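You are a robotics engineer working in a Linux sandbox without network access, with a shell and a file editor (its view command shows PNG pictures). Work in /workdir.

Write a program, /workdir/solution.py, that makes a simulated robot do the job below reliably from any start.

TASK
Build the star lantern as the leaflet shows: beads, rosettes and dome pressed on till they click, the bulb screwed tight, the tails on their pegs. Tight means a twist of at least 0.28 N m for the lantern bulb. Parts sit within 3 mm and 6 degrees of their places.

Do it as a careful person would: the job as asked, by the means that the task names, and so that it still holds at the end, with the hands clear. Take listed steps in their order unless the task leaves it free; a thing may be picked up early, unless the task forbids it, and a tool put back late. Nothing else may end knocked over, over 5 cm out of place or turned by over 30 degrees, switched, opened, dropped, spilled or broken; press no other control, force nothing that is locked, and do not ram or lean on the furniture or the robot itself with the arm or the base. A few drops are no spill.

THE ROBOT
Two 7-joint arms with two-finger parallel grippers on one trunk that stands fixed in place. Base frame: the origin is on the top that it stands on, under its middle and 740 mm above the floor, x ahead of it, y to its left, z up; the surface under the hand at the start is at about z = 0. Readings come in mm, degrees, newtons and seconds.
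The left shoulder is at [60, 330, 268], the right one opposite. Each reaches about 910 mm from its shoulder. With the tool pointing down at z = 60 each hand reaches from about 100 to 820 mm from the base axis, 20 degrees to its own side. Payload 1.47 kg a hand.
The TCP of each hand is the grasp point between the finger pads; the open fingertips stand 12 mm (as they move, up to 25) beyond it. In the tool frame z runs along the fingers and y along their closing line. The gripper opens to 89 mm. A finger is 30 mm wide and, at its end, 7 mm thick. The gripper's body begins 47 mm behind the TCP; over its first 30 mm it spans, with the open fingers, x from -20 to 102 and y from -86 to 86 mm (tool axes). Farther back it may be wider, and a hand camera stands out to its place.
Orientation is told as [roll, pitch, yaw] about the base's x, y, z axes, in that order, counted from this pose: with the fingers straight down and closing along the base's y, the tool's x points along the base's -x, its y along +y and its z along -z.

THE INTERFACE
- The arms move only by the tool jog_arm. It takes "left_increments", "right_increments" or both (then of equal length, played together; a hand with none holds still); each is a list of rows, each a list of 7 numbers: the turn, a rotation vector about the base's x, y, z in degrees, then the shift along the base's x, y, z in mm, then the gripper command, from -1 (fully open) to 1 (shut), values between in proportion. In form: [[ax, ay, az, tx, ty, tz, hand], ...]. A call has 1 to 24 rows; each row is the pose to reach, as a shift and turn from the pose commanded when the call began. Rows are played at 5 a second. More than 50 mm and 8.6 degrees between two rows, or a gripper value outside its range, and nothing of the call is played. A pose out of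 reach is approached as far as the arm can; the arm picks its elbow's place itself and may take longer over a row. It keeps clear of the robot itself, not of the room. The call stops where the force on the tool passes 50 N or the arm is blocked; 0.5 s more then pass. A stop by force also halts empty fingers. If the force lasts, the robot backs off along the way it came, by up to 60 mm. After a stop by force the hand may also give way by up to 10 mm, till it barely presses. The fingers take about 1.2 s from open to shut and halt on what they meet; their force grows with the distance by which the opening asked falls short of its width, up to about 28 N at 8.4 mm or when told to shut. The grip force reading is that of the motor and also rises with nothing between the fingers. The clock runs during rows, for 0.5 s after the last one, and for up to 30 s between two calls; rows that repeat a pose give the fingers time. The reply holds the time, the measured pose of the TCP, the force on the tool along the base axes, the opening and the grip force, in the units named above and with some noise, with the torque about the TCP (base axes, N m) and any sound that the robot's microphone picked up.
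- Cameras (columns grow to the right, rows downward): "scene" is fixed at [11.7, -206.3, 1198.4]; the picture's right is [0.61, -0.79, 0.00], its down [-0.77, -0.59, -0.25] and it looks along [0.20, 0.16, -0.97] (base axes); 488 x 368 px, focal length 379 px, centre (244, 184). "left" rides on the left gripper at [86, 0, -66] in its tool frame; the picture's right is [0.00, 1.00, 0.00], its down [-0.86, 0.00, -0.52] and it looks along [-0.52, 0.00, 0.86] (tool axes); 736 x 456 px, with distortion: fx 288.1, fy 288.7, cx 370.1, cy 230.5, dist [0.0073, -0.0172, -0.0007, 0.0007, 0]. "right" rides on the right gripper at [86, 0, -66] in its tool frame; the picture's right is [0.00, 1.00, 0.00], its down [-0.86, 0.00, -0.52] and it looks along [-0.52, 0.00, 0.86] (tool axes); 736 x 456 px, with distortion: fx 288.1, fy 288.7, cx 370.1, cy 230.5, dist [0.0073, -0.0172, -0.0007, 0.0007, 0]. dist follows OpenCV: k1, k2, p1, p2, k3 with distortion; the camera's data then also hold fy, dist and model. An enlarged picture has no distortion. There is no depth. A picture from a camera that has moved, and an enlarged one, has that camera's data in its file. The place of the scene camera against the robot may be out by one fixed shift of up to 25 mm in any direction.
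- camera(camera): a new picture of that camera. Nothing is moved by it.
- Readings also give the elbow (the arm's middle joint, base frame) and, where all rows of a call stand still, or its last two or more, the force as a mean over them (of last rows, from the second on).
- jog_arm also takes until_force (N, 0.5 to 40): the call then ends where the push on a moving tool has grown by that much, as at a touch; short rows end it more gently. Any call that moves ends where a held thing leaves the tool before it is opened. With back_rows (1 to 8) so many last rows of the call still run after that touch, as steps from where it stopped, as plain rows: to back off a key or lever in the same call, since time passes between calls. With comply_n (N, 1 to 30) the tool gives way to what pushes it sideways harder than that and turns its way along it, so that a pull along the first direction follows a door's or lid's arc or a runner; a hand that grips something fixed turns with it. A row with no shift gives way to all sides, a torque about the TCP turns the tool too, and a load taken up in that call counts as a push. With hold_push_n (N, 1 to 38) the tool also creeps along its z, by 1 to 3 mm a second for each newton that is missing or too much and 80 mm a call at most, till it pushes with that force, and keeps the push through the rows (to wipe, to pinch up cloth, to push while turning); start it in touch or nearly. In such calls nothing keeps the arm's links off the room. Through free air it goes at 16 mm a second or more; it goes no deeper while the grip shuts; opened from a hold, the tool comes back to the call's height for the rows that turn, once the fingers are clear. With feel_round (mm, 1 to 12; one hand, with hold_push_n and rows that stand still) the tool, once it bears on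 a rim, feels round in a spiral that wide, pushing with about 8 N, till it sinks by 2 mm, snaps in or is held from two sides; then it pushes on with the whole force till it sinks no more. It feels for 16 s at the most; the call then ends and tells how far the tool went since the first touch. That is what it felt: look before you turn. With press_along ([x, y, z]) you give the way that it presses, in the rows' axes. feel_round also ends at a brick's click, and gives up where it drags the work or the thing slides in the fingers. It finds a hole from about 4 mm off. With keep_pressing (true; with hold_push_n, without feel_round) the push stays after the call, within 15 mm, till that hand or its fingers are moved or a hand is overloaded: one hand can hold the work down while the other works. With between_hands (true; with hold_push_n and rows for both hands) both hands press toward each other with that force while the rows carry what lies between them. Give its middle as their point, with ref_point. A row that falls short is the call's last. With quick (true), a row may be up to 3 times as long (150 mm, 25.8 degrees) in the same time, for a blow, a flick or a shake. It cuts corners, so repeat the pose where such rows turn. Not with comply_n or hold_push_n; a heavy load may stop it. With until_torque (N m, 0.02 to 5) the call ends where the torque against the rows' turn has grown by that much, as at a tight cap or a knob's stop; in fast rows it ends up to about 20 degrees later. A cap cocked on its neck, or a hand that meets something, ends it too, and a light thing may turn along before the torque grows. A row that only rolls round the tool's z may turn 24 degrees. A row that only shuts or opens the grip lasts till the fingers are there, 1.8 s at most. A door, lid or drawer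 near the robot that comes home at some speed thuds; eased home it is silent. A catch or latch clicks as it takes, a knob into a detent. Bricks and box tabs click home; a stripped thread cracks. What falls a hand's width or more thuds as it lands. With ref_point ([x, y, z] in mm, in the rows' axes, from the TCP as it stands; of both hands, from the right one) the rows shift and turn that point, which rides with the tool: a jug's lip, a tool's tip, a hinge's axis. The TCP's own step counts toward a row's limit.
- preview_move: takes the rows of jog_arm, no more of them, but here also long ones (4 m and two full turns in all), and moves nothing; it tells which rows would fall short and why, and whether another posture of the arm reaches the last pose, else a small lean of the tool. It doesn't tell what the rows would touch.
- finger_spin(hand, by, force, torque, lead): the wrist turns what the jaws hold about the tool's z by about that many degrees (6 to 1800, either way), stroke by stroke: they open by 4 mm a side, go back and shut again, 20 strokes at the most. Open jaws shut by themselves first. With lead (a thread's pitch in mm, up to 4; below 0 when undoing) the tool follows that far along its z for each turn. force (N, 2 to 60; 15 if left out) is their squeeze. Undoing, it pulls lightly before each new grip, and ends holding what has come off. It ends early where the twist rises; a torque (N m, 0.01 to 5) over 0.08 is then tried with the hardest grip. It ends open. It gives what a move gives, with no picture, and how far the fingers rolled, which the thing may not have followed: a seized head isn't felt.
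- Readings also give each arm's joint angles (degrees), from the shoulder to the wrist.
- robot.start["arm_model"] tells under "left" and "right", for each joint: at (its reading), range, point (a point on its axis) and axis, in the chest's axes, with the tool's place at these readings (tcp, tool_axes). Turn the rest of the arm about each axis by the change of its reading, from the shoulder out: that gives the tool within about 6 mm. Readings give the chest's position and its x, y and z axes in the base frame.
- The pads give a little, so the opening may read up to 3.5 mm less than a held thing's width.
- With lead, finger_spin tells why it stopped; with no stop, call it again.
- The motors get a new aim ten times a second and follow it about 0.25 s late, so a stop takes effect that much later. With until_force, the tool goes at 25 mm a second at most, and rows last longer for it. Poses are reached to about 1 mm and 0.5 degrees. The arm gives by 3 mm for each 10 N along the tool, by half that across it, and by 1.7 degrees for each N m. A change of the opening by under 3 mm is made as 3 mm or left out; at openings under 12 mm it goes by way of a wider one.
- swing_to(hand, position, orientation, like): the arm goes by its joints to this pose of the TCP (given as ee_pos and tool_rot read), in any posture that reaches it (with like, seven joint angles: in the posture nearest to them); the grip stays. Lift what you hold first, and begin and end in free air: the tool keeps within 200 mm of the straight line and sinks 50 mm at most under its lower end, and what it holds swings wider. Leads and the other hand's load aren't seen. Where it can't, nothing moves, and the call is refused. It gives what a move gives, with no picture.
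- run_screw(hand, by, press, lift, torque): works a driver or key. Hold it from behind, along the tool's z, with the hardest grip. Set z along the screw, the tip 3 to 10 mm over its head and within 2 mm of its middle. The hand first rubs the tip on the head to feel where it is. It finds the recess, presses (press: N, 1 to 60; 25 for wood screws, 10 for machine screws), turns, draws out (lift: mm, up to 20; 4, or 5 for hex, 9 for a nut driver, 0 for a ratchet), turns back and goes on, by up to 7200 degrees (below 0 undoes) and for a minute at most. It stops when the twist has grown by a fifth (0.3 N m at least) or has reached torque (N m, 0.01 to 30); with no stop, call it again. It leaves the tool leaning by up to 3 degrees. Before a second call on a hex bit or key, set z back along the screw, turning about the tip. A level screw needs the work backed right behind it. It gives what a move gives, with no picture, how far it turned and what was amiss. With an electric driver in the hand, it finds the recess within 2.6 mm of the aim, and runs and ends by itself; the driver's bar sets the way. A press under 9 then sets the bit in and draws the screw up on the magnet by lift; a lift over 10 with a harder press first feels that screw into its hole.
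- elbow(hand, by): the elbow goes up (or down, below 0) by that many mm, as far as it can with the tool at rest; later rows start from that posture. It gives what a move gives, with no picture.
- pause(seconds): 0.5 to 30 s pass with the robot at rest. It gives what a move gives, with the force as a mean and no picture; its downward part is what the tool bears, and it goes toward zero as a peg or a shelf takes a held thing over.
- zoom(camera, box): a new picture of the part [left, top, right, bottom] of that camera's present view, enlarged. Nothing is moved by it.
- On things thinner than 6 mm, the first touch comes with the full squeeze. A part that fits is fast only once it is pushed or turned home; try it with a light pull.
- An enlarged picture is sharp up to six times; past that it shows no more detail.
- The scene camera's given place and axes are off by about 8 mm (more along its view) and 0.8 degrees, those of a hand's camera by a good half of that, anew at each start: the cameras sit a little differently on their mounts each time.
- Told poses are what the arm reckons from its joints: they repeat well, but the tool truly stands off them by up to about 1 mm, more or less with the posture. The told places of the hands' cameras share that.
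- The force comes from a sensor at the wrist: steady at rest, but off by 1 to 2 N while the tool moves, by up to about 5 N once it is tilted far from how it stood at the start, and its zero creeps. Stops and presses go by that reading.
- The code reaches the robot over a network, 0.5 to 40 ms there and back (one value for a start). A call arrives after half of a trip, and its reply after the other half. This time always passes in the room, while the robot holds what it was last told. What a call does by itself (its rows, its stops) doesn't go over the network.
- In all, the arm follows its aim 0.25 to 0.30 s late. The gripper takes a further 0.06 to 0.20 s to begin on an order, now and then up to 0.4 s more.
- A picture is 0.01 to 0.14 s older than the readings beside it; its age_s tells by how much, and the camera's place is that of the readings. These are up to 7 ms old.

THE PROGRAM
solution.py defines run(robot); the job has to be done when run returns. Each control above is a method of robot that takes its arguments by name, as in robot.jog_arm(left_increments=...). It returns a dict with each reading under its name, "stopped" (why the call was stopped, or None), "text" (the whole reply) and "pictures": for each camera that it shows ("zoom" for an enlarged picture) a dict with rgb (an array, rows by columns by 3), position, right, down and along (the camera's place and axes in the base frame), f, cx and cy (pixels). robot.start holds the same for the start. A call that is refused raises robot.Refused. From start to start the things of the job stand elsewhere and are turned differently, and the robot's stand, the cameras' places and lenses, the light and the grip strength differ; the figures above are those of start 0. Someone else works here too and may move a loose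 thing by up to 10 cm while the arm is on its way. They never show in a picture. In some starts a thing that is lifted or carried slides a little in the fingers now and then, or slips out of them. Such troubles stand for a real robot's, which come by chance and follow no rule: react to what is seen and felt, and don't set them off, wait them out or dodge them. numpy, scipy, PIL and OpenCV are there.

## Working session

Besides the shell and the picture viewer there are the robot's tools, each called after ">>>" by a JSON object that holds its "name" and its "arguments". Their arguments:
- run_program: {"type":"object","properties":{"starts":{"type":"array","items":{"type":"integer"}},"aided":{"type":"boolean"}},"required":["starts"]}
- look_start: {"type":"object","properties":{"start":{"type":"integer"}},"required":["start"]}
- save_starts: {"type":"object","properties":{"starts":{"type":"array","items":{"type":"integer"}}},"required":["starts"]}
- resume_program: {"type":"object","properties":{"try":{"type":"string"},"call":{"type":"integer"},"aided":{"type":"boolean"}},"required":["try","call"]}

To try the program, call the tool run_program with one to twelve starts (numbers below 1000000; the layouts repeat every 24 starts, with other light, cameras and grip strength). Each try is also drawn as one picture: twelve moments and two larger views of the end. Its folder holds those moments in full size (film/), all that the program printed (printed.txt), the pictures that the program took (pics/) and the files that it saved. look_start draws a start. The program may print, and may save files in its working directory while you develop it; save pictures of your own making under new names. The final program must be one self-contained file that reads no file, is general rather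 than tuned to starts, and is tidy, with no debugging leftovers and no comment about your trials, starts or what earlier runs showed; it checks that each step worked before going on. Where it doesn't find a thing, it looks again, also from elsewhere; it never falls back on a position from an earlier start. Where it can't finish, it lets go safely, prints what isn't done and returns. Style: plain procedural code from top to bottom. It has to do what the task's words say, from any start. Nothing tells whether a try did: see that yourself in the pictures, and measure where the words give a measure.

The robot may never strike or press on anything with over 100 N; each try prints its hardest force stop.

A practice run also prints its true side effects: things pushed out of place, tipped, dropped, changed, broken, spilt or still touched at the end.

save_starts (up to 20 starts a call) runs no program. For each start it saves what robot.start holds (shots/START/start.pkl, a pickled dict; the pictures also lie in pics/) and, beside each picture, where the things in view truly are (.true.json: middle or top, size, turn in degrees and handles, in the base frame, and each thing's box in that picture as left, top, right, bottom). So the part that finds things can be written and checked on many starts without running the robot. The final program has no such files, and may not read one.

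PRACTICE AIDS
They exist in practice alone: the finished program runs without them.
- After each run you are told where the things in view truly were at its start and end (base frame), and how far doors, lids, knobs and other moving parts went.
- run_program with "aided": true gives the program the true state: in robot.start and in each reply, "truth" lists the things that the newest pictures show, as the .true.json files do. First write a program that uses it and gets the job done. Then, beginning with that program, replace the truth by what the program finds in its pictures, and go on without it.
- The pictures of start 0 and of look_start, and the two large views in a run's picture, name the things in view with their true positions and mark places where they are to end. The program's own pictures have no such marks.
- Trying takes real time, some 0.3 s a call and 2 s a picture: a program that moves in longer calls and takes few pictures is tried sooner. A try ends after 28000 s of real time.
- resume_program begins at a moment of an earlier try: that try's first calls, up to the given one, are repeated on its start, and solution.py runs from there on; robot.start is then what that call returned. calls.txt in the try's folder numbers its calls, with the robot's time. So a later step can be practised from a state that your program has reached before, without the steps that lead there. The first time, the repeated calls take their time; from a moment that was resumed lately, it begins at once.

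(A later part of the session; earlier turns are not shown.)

```bash
cd /workdir && cat src/70_survey.py src/72_stray.py src/75_plan.py
```

```text
# ---------------------------------------------------------------- the survey

# The bearings of each sweep, counted outward, and the hand's distances, twists and pitches at each bearing.
SWEEPS = [((90, 45, 0, -45), [(340, 180, 0), (570, 180, 32)]),
          ((110, 68, 22, -22, -60), [(400, 105, 0), (400, 255, 0)])]


def look_around(job, sweep):
    """Pictures of the whole table from both hands; each sweep sees it from other places."""
    bearings, views = SWEEPS[sweep % len(SWEEPS)]
    pics = []
    for (hand, side), bearing in itertools.product(SIDES.items(), bearings):
        for out, twist, pitch in views:
            H = polar(hand, side * bearing, out, 330, twist) @ pose(pitch=pitch)
            if park(job, other(hand)) and go(job, hand, H):
                pics.append(photo(job, hand))
        views = views[::-1]
    return pics


def frame_white(job, pic, T):
    """The colour of the white frame in this picture, against what it is under even light."""
    uv = pixels(pic, apply(inv(camera_pose(job, pic)) @ T, FRAME_POINTS - 4.5 * FRAME_NORMALS))
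    colour = np.median(sample(pic["rgb"], uv[sample(in_sight(job, pic), uv) > 0.9]), 0)
    return colour / colour.mean() / [1.04, 1.02, 0.94]


def frame_sightings(job, pics):
    """The pictures that show the frame well, each with the frame's pose in it; together they tell where its tabs are."""
    fits = [(pic, *find_frame(job, pic)) for pic in pics]
    fits = [(pic, T) for pic, T, match in fits if match > 0.8]
    fits = [(pic, T @ pose(yaw=72 * round(heading((inv(T) @ fits[0][1])[:, 0]) / 72))) for pic, T in fits]
    turn = max(range(0, 360, 72), key=lambda turn: sum(
        fit_frame(job, pic, T @ pose(yaw=turn), [2, 2, 2, 0.3, 0.3, 1], 1)[1] for pic, T in fits))
    return [(pic, T @ pose(yaw=turn)) for pic, T in fits]


def calibrate(job, pics):
    """Finds from pictures of the frame where it lies and how each camera truly sits on its hand.

    Returns by how many mm the pictures still disagree.
    """
    fits = frame_sightings(job, pics)
    if {pic["hand"] for pic, _ in fits} != set(SIDES):
        return np.inf
    for hand in SIDES:
        job["white"][hand] = np.median([frame_white(job, pic, T) for pic, T in fits if pic["hand"] == hand], 0)
    sights = [(pic, inv(camera_pose(job, pic)) @ T) for pic, T in fits]

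    def gaps(v):
        fix = {"left": from_vector(v[4:10]), "right": from_vector(v[10:])}
        return np.array([to_vector(inv(pose(*v[:4])) @ pic["told"] @ fix[pic["hand"]] @ M) * [1, 1, 1, 3, 3, 3]
                         * (250 / norm(M[:3, 3])) ** 1.5 for pic, M in sights])

    start = np.r_[fits[0][1][:2, 3], 0, heading(fits[0][1][:, 0]), np.zeros(12)]
    stiffness = np.r_[0, 0, 0.3, 0, [0.08, 0.08, 0.08, 0.6, 0.6, 0.6] * 2]
    v = least_squares(lambda v: np.r_[gaps(v).ravel(), stiffness * v], start, loss="soft_l1", f_scale=0.5).x
    job["frame"] = job["home"] = pose(*v[:4])
    job["fix"] = {"left": from_vector(v[4:10]), "right": from_vector(v[10:])}
    log("calib", v, norm(gaps(v)[:, :3], axis=1))
    return norm(gaps(v)[:, :3], axis=1).max()


def survey(job):
    """Finds the frame, the cameras' true places, the parts and all else on the table. Returns whether it could."""
    for hand in SIDES:
        move(job, hand, [at_height(hand_pose(job, hand), 360)], 89)
    for hand in sorted(SIDES, key=lambda hand: -SIDES[hand] * hand_pose(job, hand)[1, 3]):
        swing(job, hand, polar(hand, 70 * SIDES[hand], 330, 330))
    pics = []
    for sweep in range(len(SWEEPS)):
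        pics += look_around(job, sweep)
        job["frame"], match = max((find_frame(job, pic) for pic in pics), key=lambda fit: fit[1], default=(None, 0))
        if match < 0.6:
            continue
        job["clutter"] = map_clutter(job, pics)
        for hand in reversed(SIDES):
            pics += pictures_of(job, job["frame"][:3, 3], 260 + 40 * sweep, 15, [hand])
        if calibrate(job, pics) < 4:
            pics = [prepared(pic, pic["hand"], pic["width"], job["white"][pic["hand"]]) for pic in pics]
            note_things(job, pics)
            if sum(thing["score"] > 0.6 for thing in job["loose"]) < sum(COUNTS.values()):
                pics, job["loose"] = pics + look_around(job, sweep + 1), []
                note_things(job, pics)
            job["clutter"] = map_clutter(job, pics)
            dump(job, "survey", pics=[slim(p) for p in pics])
            log("survey", [(t["kind"][:2], round(float(t["score"]), 1)) for t in job["loose"]])
            return True
    return False


# ---------------------------------------------------------------- things that have moved or fallen

def searches(job, place):
    """Sets of pictures that look for something: first round this place, then all over the table."""
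    yield list(pictures_of(job, place * [1, 1, 0], 280, 20))
    for sweep in range(len(SWEEPS)):
        yield look_around(job, sweep)


def search_frame(job):
    """Finds the frame again after it has been moved."""
    for pics in searches(job, job["frame"][:3, 3]):
        fits = frame_sightings(job, pics)
        if fits:
            _, nearest = min(fits, key=lambda fit: apart(fit[0]["told"], fit[1]))
            log("refound", to_vector(inv(job["frame"]) @ nearest))
            if apart(nearest, job["frame"]) > 12:
                job["home"] = nearest
            job["frame"], job["frame lost"] = at_height(level(nearest), 0), False
            return


def stray_places(job, pics, kind):
    """Places where the pictures agree on a small patch of this kind's colour and nothing is known to be."""
    cells, levels = GRID[::2, ::2], [z for z in (5, 10, 16, 23, 31, 42, 55) if z > height_of(kind) / 4]
    heights = height_maps(dict(job, clutter=job["clutter"] * (job["clutter"] > 45)))[1][::2, ::2]
    votes, places = np.zeros((*heights.shape, len(levels)), np.float32), []
    for pic in pics:
        vote = (colour_mask(pic, kind) - 0.45) * in_sight(job, pic, things_like(job, kind))
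        for k, z in enumerate(levels):
            points = apply(inv(camera_pose(job, pic)), np.dstack([cells, 0 * heights + z]))
            votes[..., k] += sample(vote, pixels(pic, points)) * (z > heights + 1)
    patch = cv2.blur(votes.clip(0), (3, 3)).max(2)
    patch -= cv2.blur(patch, (31, 31)) + norm(cells - job["last seen"][:2], axis=2) / 5000
    while patch.max() > 0.3 and len(places) < 3:
        at = np.unravel_index(patch.argmax(), patch.shape)
        places.append(np.r_[cells[at], np.average(levels, weights=votes[at].clip(0) + 0.001)])
        patch[norm(cells - cells[at], axis=2) < radius_of(kind) + 25] = 0
    return places


def things_like(job, kind):
    return [thing for thing in job["loose"] + seated_things(job, job["frame"]) if thing["kind"] == kind]


def crossing(job, pics, masks):
    """The point nearest to the rays through the middles of these patches of pixels."""
    weights, total = np.diag([0, 0, 0.001]), np.array([0, 0, 0.01])
    for pic, mask in zip(pics, masks):
        eye = camera_pose(job, pic)[:3, 3]
        ray = point_at(job, pic, middle_of(mask), 0) - eye
        across = np.eye(3) - np.outer(ray, ray) / (ray @ ray)
        weights, total = weights + across, total + across @ eye
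    return np.linalg.solve(weights, total)


def patch_at(job, pic, kind, place):
    """The picture at half its size, with the patch of this kind's colour at the place and the pixels that count."""
    seen = in_sight(job, pic, things_like(job, kind)) > 0
    count, labels = cv2.connectedComponents(np.uint8(~bridged(~colour_mask(pic, kind), 4) & seen))
    near = shadow(pic, [lathe((9, -9), (9, 9))], inv(camera_pose(job, pic)) @ pose(*place))
    patch = binary_fill_holes(labels == 1 + np.bincount(labels[near], minlength=count + 1)[1:].argmax())[::2, ::2]
    return dict(pic, shape=patch.shape, patch=patch, seen=seen[::2, ::2], f=pic["f"] / 2, fy=pic["f"] / 2,
                cx=pic["cx"] / 2 + 0.25, cy=pic["cy"] / 2 + 0.25)


def fit_any_way(job, pics, kind, place):
    """The pose of a part at this place, whichever way up it lies, and how well it covers its colour in the pictures."""
    views = [view for view in (patch_at(job, pic, kind, place) for pic in pics) if view["patch"].sum() > 50]
    middle = (corners_of(kind).max(0) + corners_of(kind).min(0)) / 2

    def covers(T):
        return [shadow(view, BODIES[kind], inv(camera_pose(job, view)) @ T) & view["seen"] for view in views]

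    def overlap(T):
        return np.mean([np.count_nonzero(cover & view["patch"]) / np.count_nonzero(cover | view["patch"])
                        for cover, view in zip(covers(T), views)])

    def centred(T):
        shown = covers(T)
        return pose(*aim - crossing(job, views, shown)) @ T if all(map(np.any, shown)) else T

    def refined(T):
        for step in (2, 2, 2, 1, 1, 1, 0.5, 0.5):
            for change in np.diag([1, 1, 1, 4, 4, 4]) * step:
                T = max((T @ pose(*middle) @ from_vector(s * change) @ pose(*-middle) for s in (0, 1, -1)), key=overlap)
        return T

    if not views:
        return pose(*place), 0.0
    aim = crossing(job, views, [view["patch"] for view in views])
    slants = [(pitch, 0) for pitch in range(0, 181, 30)] if kind in ROUND else [(0, 0), (25, 0), (-25, 0), (0, 40),
                                                                                (0, -40), (0, 180)]
    tried = [max((centred(pose(*aim, yaw, *slant) @ pose(*-middle)) for yaw in range(0, 360, 15)), key=overlap)
             for slant in slants]
    T = max(map(refined, tried), key=overlap)
    flat = at_height(level(T @ pose(*middle)) @ pose(*-middle), 0)
    log("anyway", kind, T[:3, 3], tilt(T), overlap(T), overlap(flat), len(views))
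    return (flat if overlap(flat) > overlap(T) - 0.05 else T), overlap(T)


def search_part(job, kind):
    """Looks for a part of this kind that has gone missing, and finds out how it lies."""
    reach = norm(np.ptp(corners_of(kind), axis=0)) / 2
    for pics in searches(job, job["last seen"]):
        for place in stray_places(job, pics, kind):
            near = [close_up(job, pic, place + lathe((reach, 0))) for pic in pictures_of(job, place, 210)]
            dump(job, "stray%d" % job["robot"].n, pics=[slim(p) for p in near], kind=kind, place=place)
            T, overlap = fit_any_way(job, near, kind, place)
            if overlap > 0.62:
                job["loose"].append({"kind": kind, "pose": T, "score": 3.0})
                return
        dump(job, "search%d" % job["robot"].n, pics=[slim(p) for p in pics[:3]], kind=kind)


# ---------------------------------------------------------------- choosing grips

LEANS = np.array([0, 7, -7, 14, -14, 21, -21, 28, -28, 35, -35, 44])      # about the fingers' closing line
ROLLS = (0, 12, -12)        # about a long part's axis; such a grip is only good for moving the part to a better spot


def grip_pose(kind, turn, lean):
    """The hand's pose in the frame of the part that it holds."""
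    along, height, width = GRIPS[kind]
    slant = np.sin(np.radians(lean))
    return (pose(along, 0, height + 13 * abs(slant), turn) @ pose(np.clip(-9 * slant, -6, 6), pitch=lean)
            @ pose(z=finger_length(width)))


def turns_of(kind):
    return range(0, 360, 15 if kind in ROUND else 180)


def stance_cost(job, maps, hand, H, points, headroom):
    """What it costs to have the hand at H and to come down there from that much higher; infinite if it can't."""
    margin = min(reach_margin(hand, H), reach_margin(hand, raised(H, headroom)))
    if margin <= 0:
        return np.inf
    failures = sum(barred_hand == hand and apart(H, B) < 15 and norm(to_vector(inv(H) @ B)[3:] * [3, 3, 1]) < 25
                   for barred_hand, B in job["barred"])
    return (crowding(maps, apply(H, points)) + 20 / (margin + 5) + (tilt(H) / 10) ** 2
            + abs(arm_state(hand, H)[3] - 180) / 200 + 30 * failures)


def rolled(kind, roll):
    """What a roll of the hand about a part's long axis does to a grip."""
    _, height, width = GRIPS[kind]
    return pose(z=height + abs(np.radians(roll)) * (width / 2 + 6), roll=roll) @ pose(z=-height)


def grip_costs(job, maps, kind, T, headroom):
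    """What it costs to hold a part that is at T, by hand, lean and turn."""
    points = hand_points(GRIPS[kind][2] + 12)
    grips = [[T @ grip_pose(kind, turn, lean) for turn in turns_of(kind)] for lean in LEANS]
    return np.array([[[stance_cost(job, maps, hand, H, points, headroom) for H in row] for row in grips]
                     for hand in SIDES])


def best_grip(kind, taking, leaving):
    """The cheapest way to take a part so that it can be left elsewhere: its cost, the hand and the grip."""
    total = taking + (leaving.min(2, keepdims=True) if kind in ROUND else leaving)
    hand, lean, turn = np.unravel_index(total.argmin(), total.shape)
    return total.min(), list(SIDES)[hand], grip_pose(kind, turns_of(kind)[turn], LEANS[lean])


def free_spots(maps, kind, near):
    """Places on the table with room for a part and the fingers round it, the nearest first."""
    room = cv2.distanceTransform(np.uint8(maps[0] == 0), cv2.DIST_L2, 5) * CELL
    spots = GRID[::4, ::4][room[::4, ::4] > min(radius_of(kind) + 30, 75)]
    chosen = []
    for spot in spots[norm(spots - near[:2, 3], axis=1).argsort()]:
        if all(norm(spot - earlier) > 70 for earlier in chosen):
            chosen.append(spot)
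    return chosen


def seating_costs(job, maps, kind, S):
    """What it costs to press a part on at S, by hand, lean and turn."""
    upright = np.where(abs(LEANS) > (0 if kind == "bulb" else 15), np.inf, (LEANS / 6) ** 2)
    return upright[:, None] + grip_costs(job, maps, kind, S, 60)


def plan(job, kind):
    """The next move of a part of this kind: straight to a seat or, where no hand does that well, to a better spot."""
    maps, takings, options = height_maps(job), [], []
    seats = {seat: job["frame"] @ SEATS[kind][seat] for seat in open_seats(job, kind)}
    seatings = {seat: seating_costs(job, maps, kind, S) for seat, S in seats.items()}
    for thing in loose_things(job, kind):
        others = height_maps(job, thing)
        for roll in [0] if kind in ROUND else ROLLS:
            taking = grip_costs(job, others, kind, thing["pose"] @ rolled(kind, roll), 70) + 4 * abs(roll)
            takings.append((taking, thing, roll))
            for seat in [] if roll else seats:
                blocked = kind == "tail" and clearance(others[1], apply(seats[seat], TAIL_UNDERSIDE[70:])) < 0
                options.append((*best_grip(kind, taking + 150 * blocked, seatings[seat]), thing, roll, seat, None))
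    detour = 8
    floor = min(taking[0].min() for taking in takings) + min(map(np.min, seatings.values())) + detour
    for spot in free_spots(maps, kind, job["frame"])[:16]:
        if min(option[0] for option in options) <= floor + 6:
            break
        for yaw in [0] if kind in ROUND else range(0, 360, 20):
            T = pose(*spot, 0, yaw) @ pose(-corners_of(kind)[:, 0].mean())
            there = grip_costs(job, maps, kind, T, 70)
            onward = detour + min(best_grip(kind, there, seating)[0] for seating in seatings.values())
            options += [(*best_grip(kind, taking + onward, there), thing, roll, None, T)
                        for taking, thing, roll in takings]
    best = min(options, key=lambda option: option[0])
    return dict(zip(("cost", "hand", "grip", "thing", "roll", "seat", "spot"), best))


def plan_righting(job, thing):
    """The move that takes a part from wherever it has fallen and puts it down as nearly upright as the hand can."""
    kind, maps, options = thing["kind"], height_maps(job, thing), []
    points = hand_points(GRIPS[kind][2] + 12)
    for turn, lean in itertools.product(range(0, 360, 5 if kind in ROUND else 180), range(-174, 181, 6)):
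        H, left_over = thing["pose"] @ grip_pose(kind, turn, lean), lean - np.clip(lean, -30, 60)
        if tilt(H) < 62 and abs(H[2, 1]) < 0.6:
            askew = abs(left_over) * (3 if kind == "bulb" else 0.3) + 30 * abs(H[2, 1])
            options += [(stance_cost(job, maps, hand, raised(H, lift), points, 70) + askew + lift ** 2 / 2, hand,
                         inv(thing["pose"]) @ raised(H, lift), pose(pitch=-left_over) @ pose(yaw=-turn))
                        for hand in SIDES for lift in (0, 3, 6, 9) if lift < height_of(kind) / 2 - 2]
    if not options:
        return {"cost": np.inf, "thing": thing}
    cost, hand, grip, rest = min(options, key=lambda option: option[0])
    corners = apply(rest, corners_of(kind))
    rest, maps = pose(*-corners[:, :2].mean(0), -corners[:, 2].min()) @ rest, height_maps(job)
    spots = [pose(*spot, 0, yaw) @ rest for spot in free_spots(maps, kind, job["frame"])[:30] for yaw in range(0, 360, 15)]
    spot = min(spots, key=lambda T: stance_cost(job, maps, hand, T @ grip, points, 70) + apart(T, job["frame"]) / 100)
    return {"cost": cost, "hand": hand, "grip": grip, "thing": thing, "roll": 0, "seat": None, "spot": spot}


def best_stance(job, hand, goal):
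    """The best pose of the hand that has the held part at the goal; a round part may be turned any way."""
    load, maps = job["load"][0], height_maps(job)
    points, turns = hand_points(opening(job, hand) + 12), range(0, 360, 5 if load["kind"] in ROUND else 360)
    stances = [pose(*goal[:3, 3], turn) @ pose(*-goal[:3, 3]) @ goal @ inv(load["held"]) for turn in turns]
    return min(stances, key=lambda H: stance_cost(job, maps, hand, H, points, 60))
```

```bash
cd /workdir && cat src/80_work.py src/85_bulb.py src/87_slide.py src/90_run.py; cat dev/dbg.py dev/drop.py
```

```text
# ---------------------------------------------------------------- handling parts

def holding(job, hand, kind):
    return abs(opening(job, hand) - GRIPS[kind][2]) < 4.5


def pick(job, hand, thing, grip, roll):
    """Goes over a loose part, looks where exactly it lies and takes it. Returns whether the hand holds it."""
    kind, width = thing["kind"], GRIPS[thing["kind"]][2]
    held, grip = inv(grip) @ pose(z=-rolled(kind, roll)[2, 3]), rolled(kind, roll) @ grip
    if not (park(job, other(hand)) and go(job, hand, raised(thing["pose"] @ grip, 70), width + 14)):
        return False
    pic, points = photo(job, hand), hand_points(width + 12)
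    T, match = fit_resting(job, pic, kind, thing["pose"], 16)
    colour = colour_share(job, pic, kind, T)
    log("check", kind, to_vector(inv(thing["pose"]) @ T), match, colour)
    room = crowding(height_maps(job, thing), apply(thing["pose"] @ grip, points))
    job["loose"] = [known for known in job["loose"] if known is not thing]
    job["last seen"] = thing["pose"][:3, 3]
    if match + colour < 1.15 or min(match, colour) < 0.25:
        return False
    thing, H = dict(thing, pose=T, held=held), T @ grip
    note_things(job, [pic], [thing])
    job["loose"].append(thing)
    if crowding(height_maps(job, thing), apply(H, points)) > room + 90:
        return False
    clear = apply(T, corners_of(kind))[:, 2].max() + 10 - apply(H, points)[:, 2].min()
    move(job, hand, [raised(H, min(clear, 65))])
    if move(job, hand, [H], until_force=6) and not is_at(job, hand, H):
        move(job, hand, [H], until_force=6)
    if is_at(job, hand, H):
        set_fingers(job, hand, 0)
        if holding(job, hand, kind):
            job["load"] = [job["loose"].pop()]
            return True
        set_fingers(job, hand, max(width, opening(job, hand)) + 14)
    job["loose"].pop()
    job["barred"].append((hand, H))
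    rise(job, hand, 70)
    return False


def carry(job, hand, H):
    """Carries the held part to this pose of the hand. Returns whether it got there, still held."""
    for _ in range(3):
        if travel(job, hand, H) and holding(job, hand, job["load"][0]["kind"]):
            return True
        set_fingers(job, hand, 0)
        if not holding(job, hand, job["load"][0]["kind"]):
            return False
        if travel(job, hand, aloft(hand, hand_pose(job, hand))):
            swing(job, hand, aloft(hand, H))
    job["barred"].append((hand, H))
    return False


def measure_load(job, hand, pic):
    """Finds how the part sits in the fingers, where it may have slid."""
    load, H = job["load"][0], hand_pose(job, hand)
    kind, guess = load["kind"], H @ load["held"]
    pic, leeway = close_up(job, pic, apply(guess, corners_of(kind))), [2, 1.5, 1.3, 0.5, 2, 0.01 if kind in ROUND else 1]
    load["pose"], best = guess, 0.4
    for reach in ([1.5, 1.5, 0, 0, 0, 0], [8, 0, 5, 0, 8, 0], [12, 0, 10, 0, 24, 0]):
        T, match = fit_part(job, pic, kind, guess, reach, np.maximum(leeway, np.array(reach) / 5), H)
        if match > best + 0.05:
            load["pose"], best = T, match
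        if best > 0.8:
            break
    log("held", kind, H[:3, :3].T @ (load["pose"] - guess)[:3, 3], "tilt", tilt(load["pose"]), best)
    load["held"] = inv(H) @ (load["pose"] if tilt(load["pose"]) > 2 else level(load["pose"]))


def measure_frame(job, pic):
    """The frame's pose as this picture has it, or None if the frame isn't about where it was."""
    for turn in (0, 4, -4, 8, -8, 12, -12):
        frame, match = fit_frame(job, pic, job["frame"] @ pose(yaw=turn), [4, 4, 1, 0.2, 0.2, 2], 5 + abs(turn) / 4)
        log("frame", to_vector(inv(job["frame"]) @ frame), match)
        if match > 0.7:
            job["frame"], job["frame lost"] = at_height(level(frame), 0), False
            return frame
    job["frame lost"] = True
    return None


def release(job, hand):
    """Opens the fingers and draws them up and away."""
    load = job["load"].pop()
    job["last seen"] = (hand_pose(job, hand) @ load["held"])[:3, 3]
    if opening(job, hand) > 6:
        set_fingers(job, hand, opening(job, hand) + 12)
    rise(job, hand, 60)


def set_down(job, hand, spot):
    """Puts the held part on the table at this pose, or else where the hand is, and lets go of it."""
    load = job["load"][0]
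    kind, upright = load["kind"], tilt(spot) < 1
    if holding(job, hand, kind) and carry(job, hand, raised(best_stance(job, hand, spot), 15)):
        measure_load(job, hand, photo(job, hand))
        load["pose"] = at_height(level(load["pose"]) if upright else load["pose"], spot[2, 3])
        move(job, hand, [raised(load["pose"] @ inv(load["held"]), 10)], step=6)
    if holding(job, hand, kind):
        lowest = apply(hand_pose(job, hand) @ load["held"], corners_of(kind))[:, 2].min()
        move(job, hand, [raised(hand_pose(job, hand), -lowest - 4)], step=3, until_force=4)
    release(job, hand)


def line_up(job, hand, seat):
    """Brings the held part exactly over its seat. Returns the hand's pose for the seated part, or None."""
    load = job["load"][0]
    kind, S = load["kind"], SEATS[load["kind"]][seat]
    above = ENTRIES[kind] - S[2, 3] + 10
    H = best_stance(job, hand, job["frame"] @ S)
    if not carry(job, hand, raised(H, above)):
        return None
    for _ in range(4):
        pic, load["pose"] = photo(job, hand), hand_pose(job, hand) @ load["held"]
        frame = measure_frame(job, pic)
        if frame is None or not holding(job, hand, kind):
            return None
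        measure_load(job, hand, pic)
        turned = load["pose"] if kind in ROUND else frame @ S
        H = pose(*(frame @ S)[:3, 3], heading(turned[:, 0])) @ inv(load["held"])
        change = to_vector(inv(raised(H, above)) @ hand_pose(job, hand))
        if norm(change) < 5:
            move(job, hand, [raised(H, above - 5)])
            return H
        move(job, hand, [raised(H, above)])
    return None


def lower_onto(job, hand, H):
    """Lowers the held part over its peg, feeling for the peg if need be. Returns whether it went on."""
    kind = job["load"][0]["kind"]
    for force in (4, 8, None):
        if not holding(job, hand, kind):
            break
        if force:
            move(job, hand, [raised(H, -3)], step=3, until_force=force)
        else:
            move(job, hand, [hand_pose(job, hand)] * 2, hold_push_n=9, feel_round=3)
        log("touch" if force else "felt", (hand_pose(job, hand) - H)[:3, 3])
        if hand_pose(job, hand)[2, 3] < H[2, 3] + RESTS[kind]:
            return holding(job, hand, kind)
    return False


def press(job, hand, force):
    """Presses straight down, aiming a little toward the shoulder since the loaded arm gives way outward."""
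    here = hand_pose(job, hand)
    goal = pose(*-0.1 * force * circle(arm_state(hand, here)[0])) @ raised(here, -0.45 * force - 2)
    move(job, hand, [goal], step=1.2, until_force=force)


def press_home(job, kind, seat):
    """Presses on a part's top with the shut fingers. Returns whether it clicked."""
    clicks, maps = job["clicks"], height_maps(job)
    top = job["frame"] @ SEATS[kind][seat] @ pose(z=height_of(kind) + 12)
    stances = [(hand, top @ pose(yaw=turn, pitch=lean) @ pose(z=finger_length(0)))
               for hand in SIDES for turn in turns_of(kind) for lean in LEANS[:5]]
    hand, H = min(stances, key=lambda stance: stance_cost(job, maps, *stance, hand_points(0), 30) + tilt(stance[1]))
    if park(job, other(hand)) and go(job, hand, raised(H, 10), 0):
        set_fingers(job, hand, 0)
        move(job, hand, [raised(H, -14)], step=3, until_force=4)
        if hand_pose(job, hand)[2, 3] < H[2, 3] - 2:
            press(job, hand, 34)
        rise(job, hand, 60)
    return job["clicks"] > clicks


def sits_right(job, pic, kind, seat):
    """Whether the picture shows a part on this seat."""
    frame = measure_frame(job, pic)
    if frame is None:
        return False
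    S = frame @ SEATS[kind][seat]
    T, match = fit_resting(job, pic, kind, S, 4)
    miss = to_vector(inv(S) @ T)
    log("sits", kind, seat, miss, match, colour_share(job, pic, kind, T))
    return match > 0.4 and colour_share(job, pic, kind, T) > 0.5 and norm(miss[:3]) < 2.8 and norm(miss[3:]) < 6


def fit_on(job, hand, seat):
    """Puts the held part on this seat, presses it if it is to click, and lets go. Returns whether it got there."""
    kind, clicks = job["load"][0]["kind"], job["clicks"]
    for _ in range(3):
        H = line_up(job, hand, seat) if holding(job, hand, kind) else None
        if H is None:
            return False
        if lower_onto(job, hand, H) or job["clicks"] > clicks:
            break
        rise(job, hand, H[2, 3] + ENTRIES[kind] - SEATS[kind][seat][2, 3] + 10 - hand_pose(job, hand)[2, 3])
    else:
        job["barred"].append((hand, H))
        return False
    if kind in CLICKING and job["clicks"] == clicks:
        press(job, hand, 24)
        log("pressed", (hand_pose(job, hand) - H)[:3, 3])
    if kind == "bulb":      # after its first turn it stands in the socket by itself
        command(job, "finger_spin", hand=hand, by=400, force=15, torque=0.07, lead=3)
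    release(job, hand)
    job["seated"].append((kind, seat))
    right = sits_right(job, photo(job, hand), kind, seat)
    if job["clicks"] > clicks if kind in CLICKING else right and kind != "bulb":
        job["done"].append((kind, seat))
    return True


# ---------------------------------------------------------------- the bulb's thread

def hold_frame(job, hand):
    """Pins the frame's rim to the table with shut fingers, leaning away from the other hand at the hub."""
    maps, hub = height_maps(job), job["frame"][:3, 3]

    def cost(H):
        own, others = (abs(wrap(heading(H[:3, 3] - hub) - heading(SHOULDERS[h] - hub))) for h in (hand, other(hand)))
        return stance_cost(job, maps, hand, H, hand_points(0), 60) + own / 20 + max(0, 120 - others) / 5

    H = min((job["frame"] @ pose(yaw=angle) @ pose(132, 0, 16) @ pose(pitch=30) @ pose(0, 0, finger_length(0), turn)
             for angle in range(0, 360, 36) for turn in (90, -90)), key=cost)
    log("hold", cost(H))
    if not go(job, hand, raised(H, 25), 0) or not move(job, hand, [raised(H, -14)], step=4, until_force=4):
        return False
    move(job, hand, [hand_pose(job, hand)] * 6, hold_push_n=18, press_along=[0, 0, -1], keep_pressing=True)
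    return job["read"][hand + "_wrist_force"][2] > 8


def bulb_gap(job, hand):
    """How far the bulb stands over its seat."""
    pic = photo(job, hand)
    frame = measure_frame(job, pic)
    S = (job["frame"] if frame is None else frame) @ SEATS["bulb"][0]
    pic = close_up(job, pic, apply(S, corners_of("bulb")))
    T, match = fit_part(job, pic, "bulb", raised(S, 3), [0, 0, 6, 0, 0, 0], [0.3, 0.3, 9, 0.3, 0.3, 0.01])
    log("gap", T[2, 3] - S[2, 3], match)
    return T[2, 3] - S[2, 3]


def tighten_bulb(job):
    """Screws the bulb tight with one hand while the other holds the frame. Returns whether it is tight."""
    maps, points = height_maps(job), hand_points(40)
    stances = [(hand, raised(job["frame"] @ SEATS["bulb"][0] @ grip_pose("bulb", turn, 0), 4))
               for hand in SIDES for turn in turns_of("bulb")]
    hand, H = min(stances, key=lambda stance: stance_cost(job, maps, stance[0], raised(stance[1], 40), points, 20)
                  + arm_state(*stance)[1] / 200)
    tight = False
    if park(job, other(hand)) and go(job, hand, raised(H, 50), 42) and hold_frame(job, other(hand)):
        frame = measure_frame(job, photo(job, hand))
        for attempt in range(0 if frame is None else 2):
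            H[:2, 3] = job["frame"][:2, 3]
            if move(job, hand, [raised(H, 35), H], until_force=8):
                break
            if attempt:     # it went tight too early, so it is cocked: back it out and start again
                command(job, "finger_spin", hand=hand, by=-300, force=28, lead=-3)
            command(job, "finger_spin", hand=hand, by=1100, force=28, torque=0.36, lead=3)
            tight = "rose to the torque" in job["read"]["text"]
            set_fingers(job, hand, 42)
            move(job, hand, [raised(H, 50)])
            if not tight or bulb_gap(job, hand) < 2.5:
                break
        move(job, hand, [raised(H, 50)])
    rise(job, other(hand), 30)
    park(job, other(hand))
    return tight


# ---------------------------------------------------------------- room for the tails

def best_shift(job):
    """The small shift of the lantern that leaves the best room for its tails, or None if it is fine where it is."""
    maps = height_maps(job, "lantern")
    tailless = height_maps(dict(job, loose=[]), "lantern")

    def cost(shift):
        frame = shift @ job["frame"]
        seats = [frame @ S for S in SEATS["tail"]]
        return (crowding(maps, apply(raised(frame, -5), FRAME_POINTS)) + norm(shift[:2, 3]) / 5
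                + sum(3 * crowding(tailless, apply(raised(S, -5), TAIL_UNDERSIDE)) for S in seats)
                + sum(min(seating_costs(job, tailless, "tail", S).min(), 500) for S in seats))

    if cost(pose()) < 20:
        return None
    shifts = [pose(x, y) for x, y in itertools.product(range(-40, 41, 8), repeat=2)]
    best = min((shift for shift in shifts if apart(shift @ job["frame"], job["home"]) < 41), key=cost, default=pose())
    log("shift", best[:2, 3], cost(pose()), cost(best))
    return best if cost(best) < cost(pose()) - 15 else None


def make_room(job):
    """Slides the lantern over the table by its dome if its tails need room. Returns whether it set about that."""
    shift = best_shift(job)
    if shift is None or job["slides"] > 2:
        return False
    job["slides"] += 1
    maps, dome = height_maps(job, "lantern"), job["frame"] @ SEATS["dome"][0]
    _, hand, grip = best_grip("dome", *(seating_costs(job, maps, "dome", T) for T in (dome, shift @ dome)))
    there = park(job, other(hand)) and go(job, hand, raised(dome @ grip, 55), 70)
    if there and measure_frame(job, photo(job, hand)) is not None:
        H = job["frame"] @ SEATS["dome"][0] @ grip
        if not move(job, hand, [raised(H, 45), H], until_force=8):
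            set_fingers(job, hand, GRIPS["dome"][2] - 5)
            move(job, hand, [shift @ H], step=4, until_force=12)
            job["frame"] = pose(*(hand_pose(job, hand) - H)[:2, 3]) @ job["frame"]
            set_fingers(job, hand, 70)
        rise(job, hand, 60)
        measure_frame(job, photo(job, hand))
    return True


# ---------------------------------------------------------------- the job

def secure(job, kind, seat):
    """Looks again at a part that has been put on: makes it fast if it sits right, else counts it as missing."""
    job["last seen"] = (job["frame"] @ SEATS[kind][seat])[:3, 3]
    if not any(sits_right(job, pic, kind, seat) for pic in pictures_of(job, job["last seen"], 220, 15)):
        if not job["frame lost"]:
            job["seated"].remove((kind, seat))
    elif kind in CLICKING:
        if not (press_home(job, kind, seat) or press_home(job, kind, seat)):
            print(f"No click was heard from a {kind}, though it sits in its place and was pressed.")
        job["done"].append((kind, seat))
    elif kind != "bulb" or tighten_bulb(job):
        job["done"].append((kind, seat))


def move_part(job, kind):
    """Moves one loose part of this kind on: to a seat if it can, else to a spot where it lies better."""
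    fallen = [thing for thing in loose_things(job, kind) if tilt(thing["pose"]) > 1 or thing["pose"][2, 3] > 1]
    step = plan_righting(job, fallen[0]) if fallen else plan(job, kind)
    if step["cost"] > 60: dump(job, "plan%d" % job["robot"].n)
    if step["cost"] > 500:
        log("NOPLAN", kind)
        job["loose"] = [thing for thing in job["loose"] if thing is not step["thing"]]
        job["last seen"] = step["thing"]["pose"][:3, 3]
        return
    hand = step["hand"]
    log("PLAN", kind, step["cost"], hand, step["thing"]["pose"][:2, 3], "lean", tilt(step["grip"]), step["roll"], "seat", step["seat"], None if step["spot"] is None else step["spot"][:2, 3])
    if not pick(job, hand, step["thing"], step["grip"], step["roll"]):
        return
    load = job["load"][0]
    if step["seat"] is None:
        set_down(job, hand, step["spot"])
        if not fallen and apart(load["pose"], step["spot"]) < 20:
            job["loose"].append(load)
    elif not fit_on(job, hand, step["seat"]):
        set_down(job, hand, step["thing"]["pose"])


def fit_all(job, kind):
    """Fits all parts of one kind. Returns whether they are in their places and fast."""
    fruitless = 0
    for _ in range(12 + 6 * COUNTS[kind]):
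        unsure = [seat for seat in range(COUNTS[kind]) if (kind, seat) in set(job["seated"]) - set(job["done"])]
        wanted, known = len(open_seats(job, kind)), len(loose_things(job, kind))
        if not (unsure or wanted) or fruitless > 2:
            break
        if job["frame lost"]:
            search_frame(job)
            fruitless += job["frame lost"]
        elif unsure:
            secure(job, kind, unsure[0])
        elif known < wanted and not (known and fruitless):
            search_part(job, kind)
            fruitless += len(loose_things(job, kind)) == known
        elif not (kind == "tail" and make_room(job)):
            move_part(job, kind)
    return all((kind, seat) in job["done"] for seat in range(COUNTS[kind]))


def new_job(robot):
    return {"robot": robot, "read": robot.start, "clicks": 0, "slides": 0, "frame": None, "frame lost": False, "loose": [],
            "load": [], "seated": [], "done": [], "barred": [], "last seen": np.array([300.0, 0, 0]),
            "clutter": np.zeros(GRID.shape[:2], np.float32), "grip": dict.fromkeys(SIDES, -1.0),
            "fix": dict.fromkeys(SIDES, np.eye(4)), "white": dict.fromkeys(SIDES, 1.0)}


def run(robot):
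    job = new_job(Spy(robot))
    job["robot"].job = job
    try:
        if survey(job):
            for kind in COUNTS:
                if not fit_all(job, kind):
                    break
                dump(job, "after_" + kind, call=job["robot"].n)
        else:
            print("The lantern's frame wasn't found.")
    except robot.Refused as refusal:
        print("The robot refused a move:", refusal)
    for hand in SIDES:
        if job["load"] and job["grip"][hand] == 1:
            set_down(job, hand, at_height(level(job["load"][0]["pose"]), 0))
    for hand in SIDES:
        park(job, hand)
    left = [f"{count} x {kind}" for kind in COUNTS
            if (count := sum((kind, seat) not in job["done"] for seat in range(COUNTS[kind])))]
    print("Not fitted: " + ", ".join(left) if left else "The lantern is built.")


import pickle as _pk, time as _tm
np.set_printoptions(precision=2,suppress=True,linewidth=200)
_L=[]
def log(*a):
    if not _L: _L.append(open('log.txt','w'))
    print(*[round(float(x),2) if isinstance(x,(float,np.floating)) else x for x in a],file=_L[0],flush=True)
def slim(pic): return {k:v for k,v in pic.items() if k not in('light','hue','sat','val','masks','fingers')}
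def dump(job,name,**more): _pk.dump(dict({k:v for k,v in job.items() if k not in('robot','read')},**more),open(name+'.pkl','wb'))
class Spy:
    def __init__(s,robot): s.r=robot; s.start=robot.start; s.Refused=robot.Refused; s.n=0
    def __getattr__(s,name):
        def f(**kw):
            s.n+=1
            try: r=getattr(s.r,name)(**kw)
            except s.Refused as e:
                log('   #',s.n,name,'REFUSED',e); raise
            if name in('camera','zoom'):
                log('   #',s.n,name)
                if 'truth' in r and name=='camera': _pk.dump((s.n,[{k:v for k,v in t.items() if k not in('box','handles')} for t in r['truth']]),open('truths.pkl','ab'))
                return r
            h=kw.get('hand') or ('left' if 'left_increments' in kw else 'right')
            if h+'_ee_pos' not in r: log('   #',s.n,name,r['text'][:150]); return r
            extra=[l.split('; the commanded pose')[0] for l in r['text'].split('\n') if l and 'joints allow' not in l and not l.startswith(('left_','right_','time_s','chest'))]
            log('   #',s.n,'t%.0f'%r['time_s'],name[:6],h[0],{k:v for k,v in kw.items() if 'incr' not in k and k not in('hand','like','position','orientation')} or '',r[h+'_ee_pos'],r[h+'_tool_rot'],'F',r[h+'_wrist_force'],'Tz',r[h+'_wrist_torque'][2],'w',r[h+'_width'],r[h+'_finger_force'],'J',np.int32(r[h+'_joint angles'])[[0,1,2,4]],' | '.join(extra).replace('the force on the tool changed by as much as was asked','FORCE').split("; the commanded pose")[0].replace(' (right hand)','').replace(' (left hand)','')[:400])
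            return r
        return f
_run=run
def run(robot):
    import traceback
    try: _run(robot)
    except Exception: log('CRASH',traceback.format_exc()); print('CRASH')
# fault injection: let go of parts in mid-carry (practice of the recovery only)
import random as _rnd
DROP_P=dict(point=.35,bead=.6,collar=.5,rosette=.45,bulb=.9,dome=.9,tail=.6)
_Spy=Spy
class Spy(_Spy):
    def jog_arm(s,**kw):
        f=_Spy.__getattr__(s,'jog_arm'); job=s.__dict__.get('job'); key=next(k for k in kw if 'incr' in k); rows=kw[key]
        if job and job['load'] and len(kw)==1 and len(rows)>8:
            ld=job['load'][0]; tag=(ld['kind'],len(job['seated'])); seen=s.__dict__.setdefault('seen',{})
            if tag not in seen: seen[tag]=_rnd.randint(2,38) if _rnd.random()<DROP_P[ld['kind']] else 10**6
            k=seen[tag]; seen[tag]-=len(rows)
            if len(rows)<24 and k<1000: k=min(k,len(rows)-4)
            if k<len(rows):
                seen[tag]=10**6; k=min(max(k,0),len(rows)-3); g=1-2*(GRIPS[ld['kind']][2]+14)/89
                log('DROP',ld['kind']); f(**{key:rows[:k]+[r[:6]+[g] for r in rows[k:k+3]]})
                r=f(**{key:[[0,0,0,0,0,25,g],[0,0,0,0,0,50,g],[0,0,0,0,0,50,g],[0,0,0,0,0,50,1],[0,0,0,0,0,50,1]]}); r['stopped']='the held thing left the tool'; return r
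        return f(**kw)
```

```bash
cd /workdir && ls runs | tail -20; cat sl.sh dev/rep.py; python3 dev/rep.py runs/023_start8 runs/023_start2 | cut -c1-220 | head -80; cat dev/x8.py
```

```text
021_start22
022_start1
022_start12
022_start15
022_start16
022_start18
022_start19
022_start2
022_start23
022_start3
022_start5
022_start8
022_start9
023_start1
023_start19
023_start2
023_start8
023_start9
024_start1
025_start1
#!/bin/sh
# short log
grep -v 'camera$\|zoom$' $1/log.txt | sed 's/   # //; s/jog_ar //; s/J \[[^]]*\]//; s/\] \[[^]]*\] F/] F/; s/, / /g; s/  */ /g'
#!/usr/bin/env python3
# compact report of runs
import sys,re,numpy as np
def nums(s): return [float(x) for x in re.findall(r'-?\d+\.?\d*(?:e-?\d+)?',s)]
full='-v' in sys.argv
for r in [a for a in sys.argv[1:] if a!='-v']:
    L=open(r+'/log.txt').read().replace('\n ',' ').replace('   #','\n   #').split('\n'); out=[]; n=0
    for l in L:
        w=l.split()
        if not w: continue
        if w[0]=='#':
            n=int(w[1])
            if 'REFUSED' in l: out.append('REFUSED@%d'%n)
            if 'out of reach' in l: out.append('SHORT@%d'%n)
            if 'heard' in l: out.append('<'+re.search('heard: ([^|]*)',l).group(1).strip()+'>')
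            if 'stopped' in l and 'FORCE' not in l and 'it sank' not in l and 'rose to the torque' not in l: out.append('STOP@%d(%s)'%(n,l.split('stopped')[1].split(':',1)[1][:60]))
            if 'fingers rolled' in l: out.append('spin%.0f'%nums(l.split('fingers rolled')[1])[0])
        elif w[0]=='PLAN': out.append('|@%d %s%s c%.0f%s'%(n,w[1][:2],w[3][0].upper(),float(w[2]),'*' if 'seat None' in l else ''))
        elif w[0]=='calib': out.append('calib%.1f'%max(nums(l)[16:]))
        elif w[0]=='survey': v=nums(l); out.append('found%d min%.1f'%(len(v),min(v)))
        elif w[0]=='check':
            v=nums(l)
            if full or v[6]<.65 or v[7]<.62 or np.hypot(*v[:2])>6: out.append('chk(%.0f m%.2f c%.2f)'%(np.hypot(*v[:2]),v[6],v[7]))
        elif w[0]=='held':
            v=nums(l)
            if full or v[4]<.6 or v[3]>2.5 or np.linalg.norm(v[:3])>2.5: out.append('held@%d(%.1f %.1f %.1f t%.0f m%.2f)'%(n,*v[:5]))
        elif w[0]=='frame':
            v=nums(l)
            if v[6]<.78 or np.hypot(*v[:2])>3.5 or abs(v[5])>2: out.append('frm@%d(%.1f %.1f m%.2f)'%(n,np.hypot(*v[:2]),v[5],v[6]))
        elif w[0] in('touch','felt','pressed'):
            if full or w[0]=='felt': out.append('%s%.1f'%(w[0][0].upper() if w[0]=='felt' else w[0][0],nums(l)[2]))
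        elif w[0]=='sits':
            v=nums(l)[1:]
            if full or np.hypot(*v[:2])>1.9 or v[6]<.6 or v[7]<.62: out.append('sit(%.1f m%.2f c%.2f)'%(np.hypot(*v[:2]),v[6],v[7]))
        elif w[0]=='DROP': out.append('DROP')
        elif w[0]=='anyway': v=nums(l); out.append('any@%d(z%.0f t%.0f %.2f/%.2f%s)'%(n,v[2],v[3],v[4],v[5],'' if v[6]==3 else ' v%d'%v[6]))
        elif w[0]=='hold': pass
        else: out.append('['+l[:70]+']')
    s=' '.join(out)
    if not full:
        s=re.sub(r'\|@\d+ (po|co|ta)[LR] c\d\d? (?=\|)','.',s+' |'); s=re.sub(r'\|@\d+ (be|ro|do)[LR] c\d\d? <snap> (?=[|.])','+',s)
    print(r[5:],s.replace('0.','.').replace(' the held thing left the tool','SLIP'))
023_start8 calib.3 found20 min1.7 .|@69 poL c3 DROP any@97(z19 t158 .97/.81) |@97 poL c204* any@121(z13 t26 .96/.69) |@121 poL c21* any@151(z-2 t2 .96/.94) .|@164 poL c3 DROP any@192(z3 t9 .97/.93) ..|@223 poL c20* .|@25
023_start2 calib.7 found20 min3.0 .|@75 poL c3 chk(1 m.49 c.98) DROP any@104(z-2 t2 .97/.94) ...|@153 poL c58* chk(1 m.57 c.91) .|@185 beR c2 DROP any@212(z12 t178 .97/.97) +|@228 beR c3 DROP any@255(z14 t122 .97/.79) |@
def prev(job,hand,goals,w):
    here=hand_pose(job,hand); rows=[[*to_vector(H@inv(here))[3:].tolist(),*(H-here)[:3,3].tolist(),1-2*w/89] for H in goals]
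    return job['robot'].r.preview_move(**{hand+'_increments':rows})
def run(robot):
    import re
    job=new_job(Spy(robot)); first=True
    for hand in SIDES: move(job, hand, [at_height(hand_pose(job, hand), 360)], 33)
    for hand in sorted(SIDES, key=lambda hand: -SIDES[hand] * hand_pose(job, hand)[1, 3]): swing(job, hand, polar(hand, 70*SIDES[hand], 330, 330))
    out=[]
    def rmin(hand,yaw,lean,w,dz=0):
        lo,hi=50,146
        for _ in range(6):
            r=(lo+hi)/2; H=pose(*(SHOULDERS['right']+r*circle(20))[:2],dz)@grip_pose('rosette',yaw,lean)
            t=prev(job,hand,[pose(*60*circle(20))@raised(H,70),H],w)['text']
            if 'short by' in t: lo=r; why=re.search(r': ([^:;]*); short',t).group(1)[-12:]
            else: hi=r
        return '%d:%.0f%s'%(lean,hi,'' if lo==50 or 'body' in why or 'other' in why else '('+why+')')
    for w in (12,46,89):
        for twist,leans in ((180,(-42,-35,-28)),(8,(44,55,65,75,85)),(30,(44,55,65,75))):
            swing(job,'right',polar('right',20,260,200,twist)); set_fingers(job,'right',w)
            print('right',w,twist,*[rmin('right',20+twist,lean,w) for lean in leans],'up10',rmin('right',20+twist,leans[1],w,10))
    swing(job,'right',polar('right',-70,330,330))
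    for w in (46,89):
        for yaw,leans in ((200,(-42,-35,-21)),(25,(44,55,65,75))):
            swing(job,'left',pose(260,-130,200,yaw)); set_fingers(job,'left',w)
            print('left',w,yaw,*[rmin('left',yaw,lean,w) for lean in leans])
```

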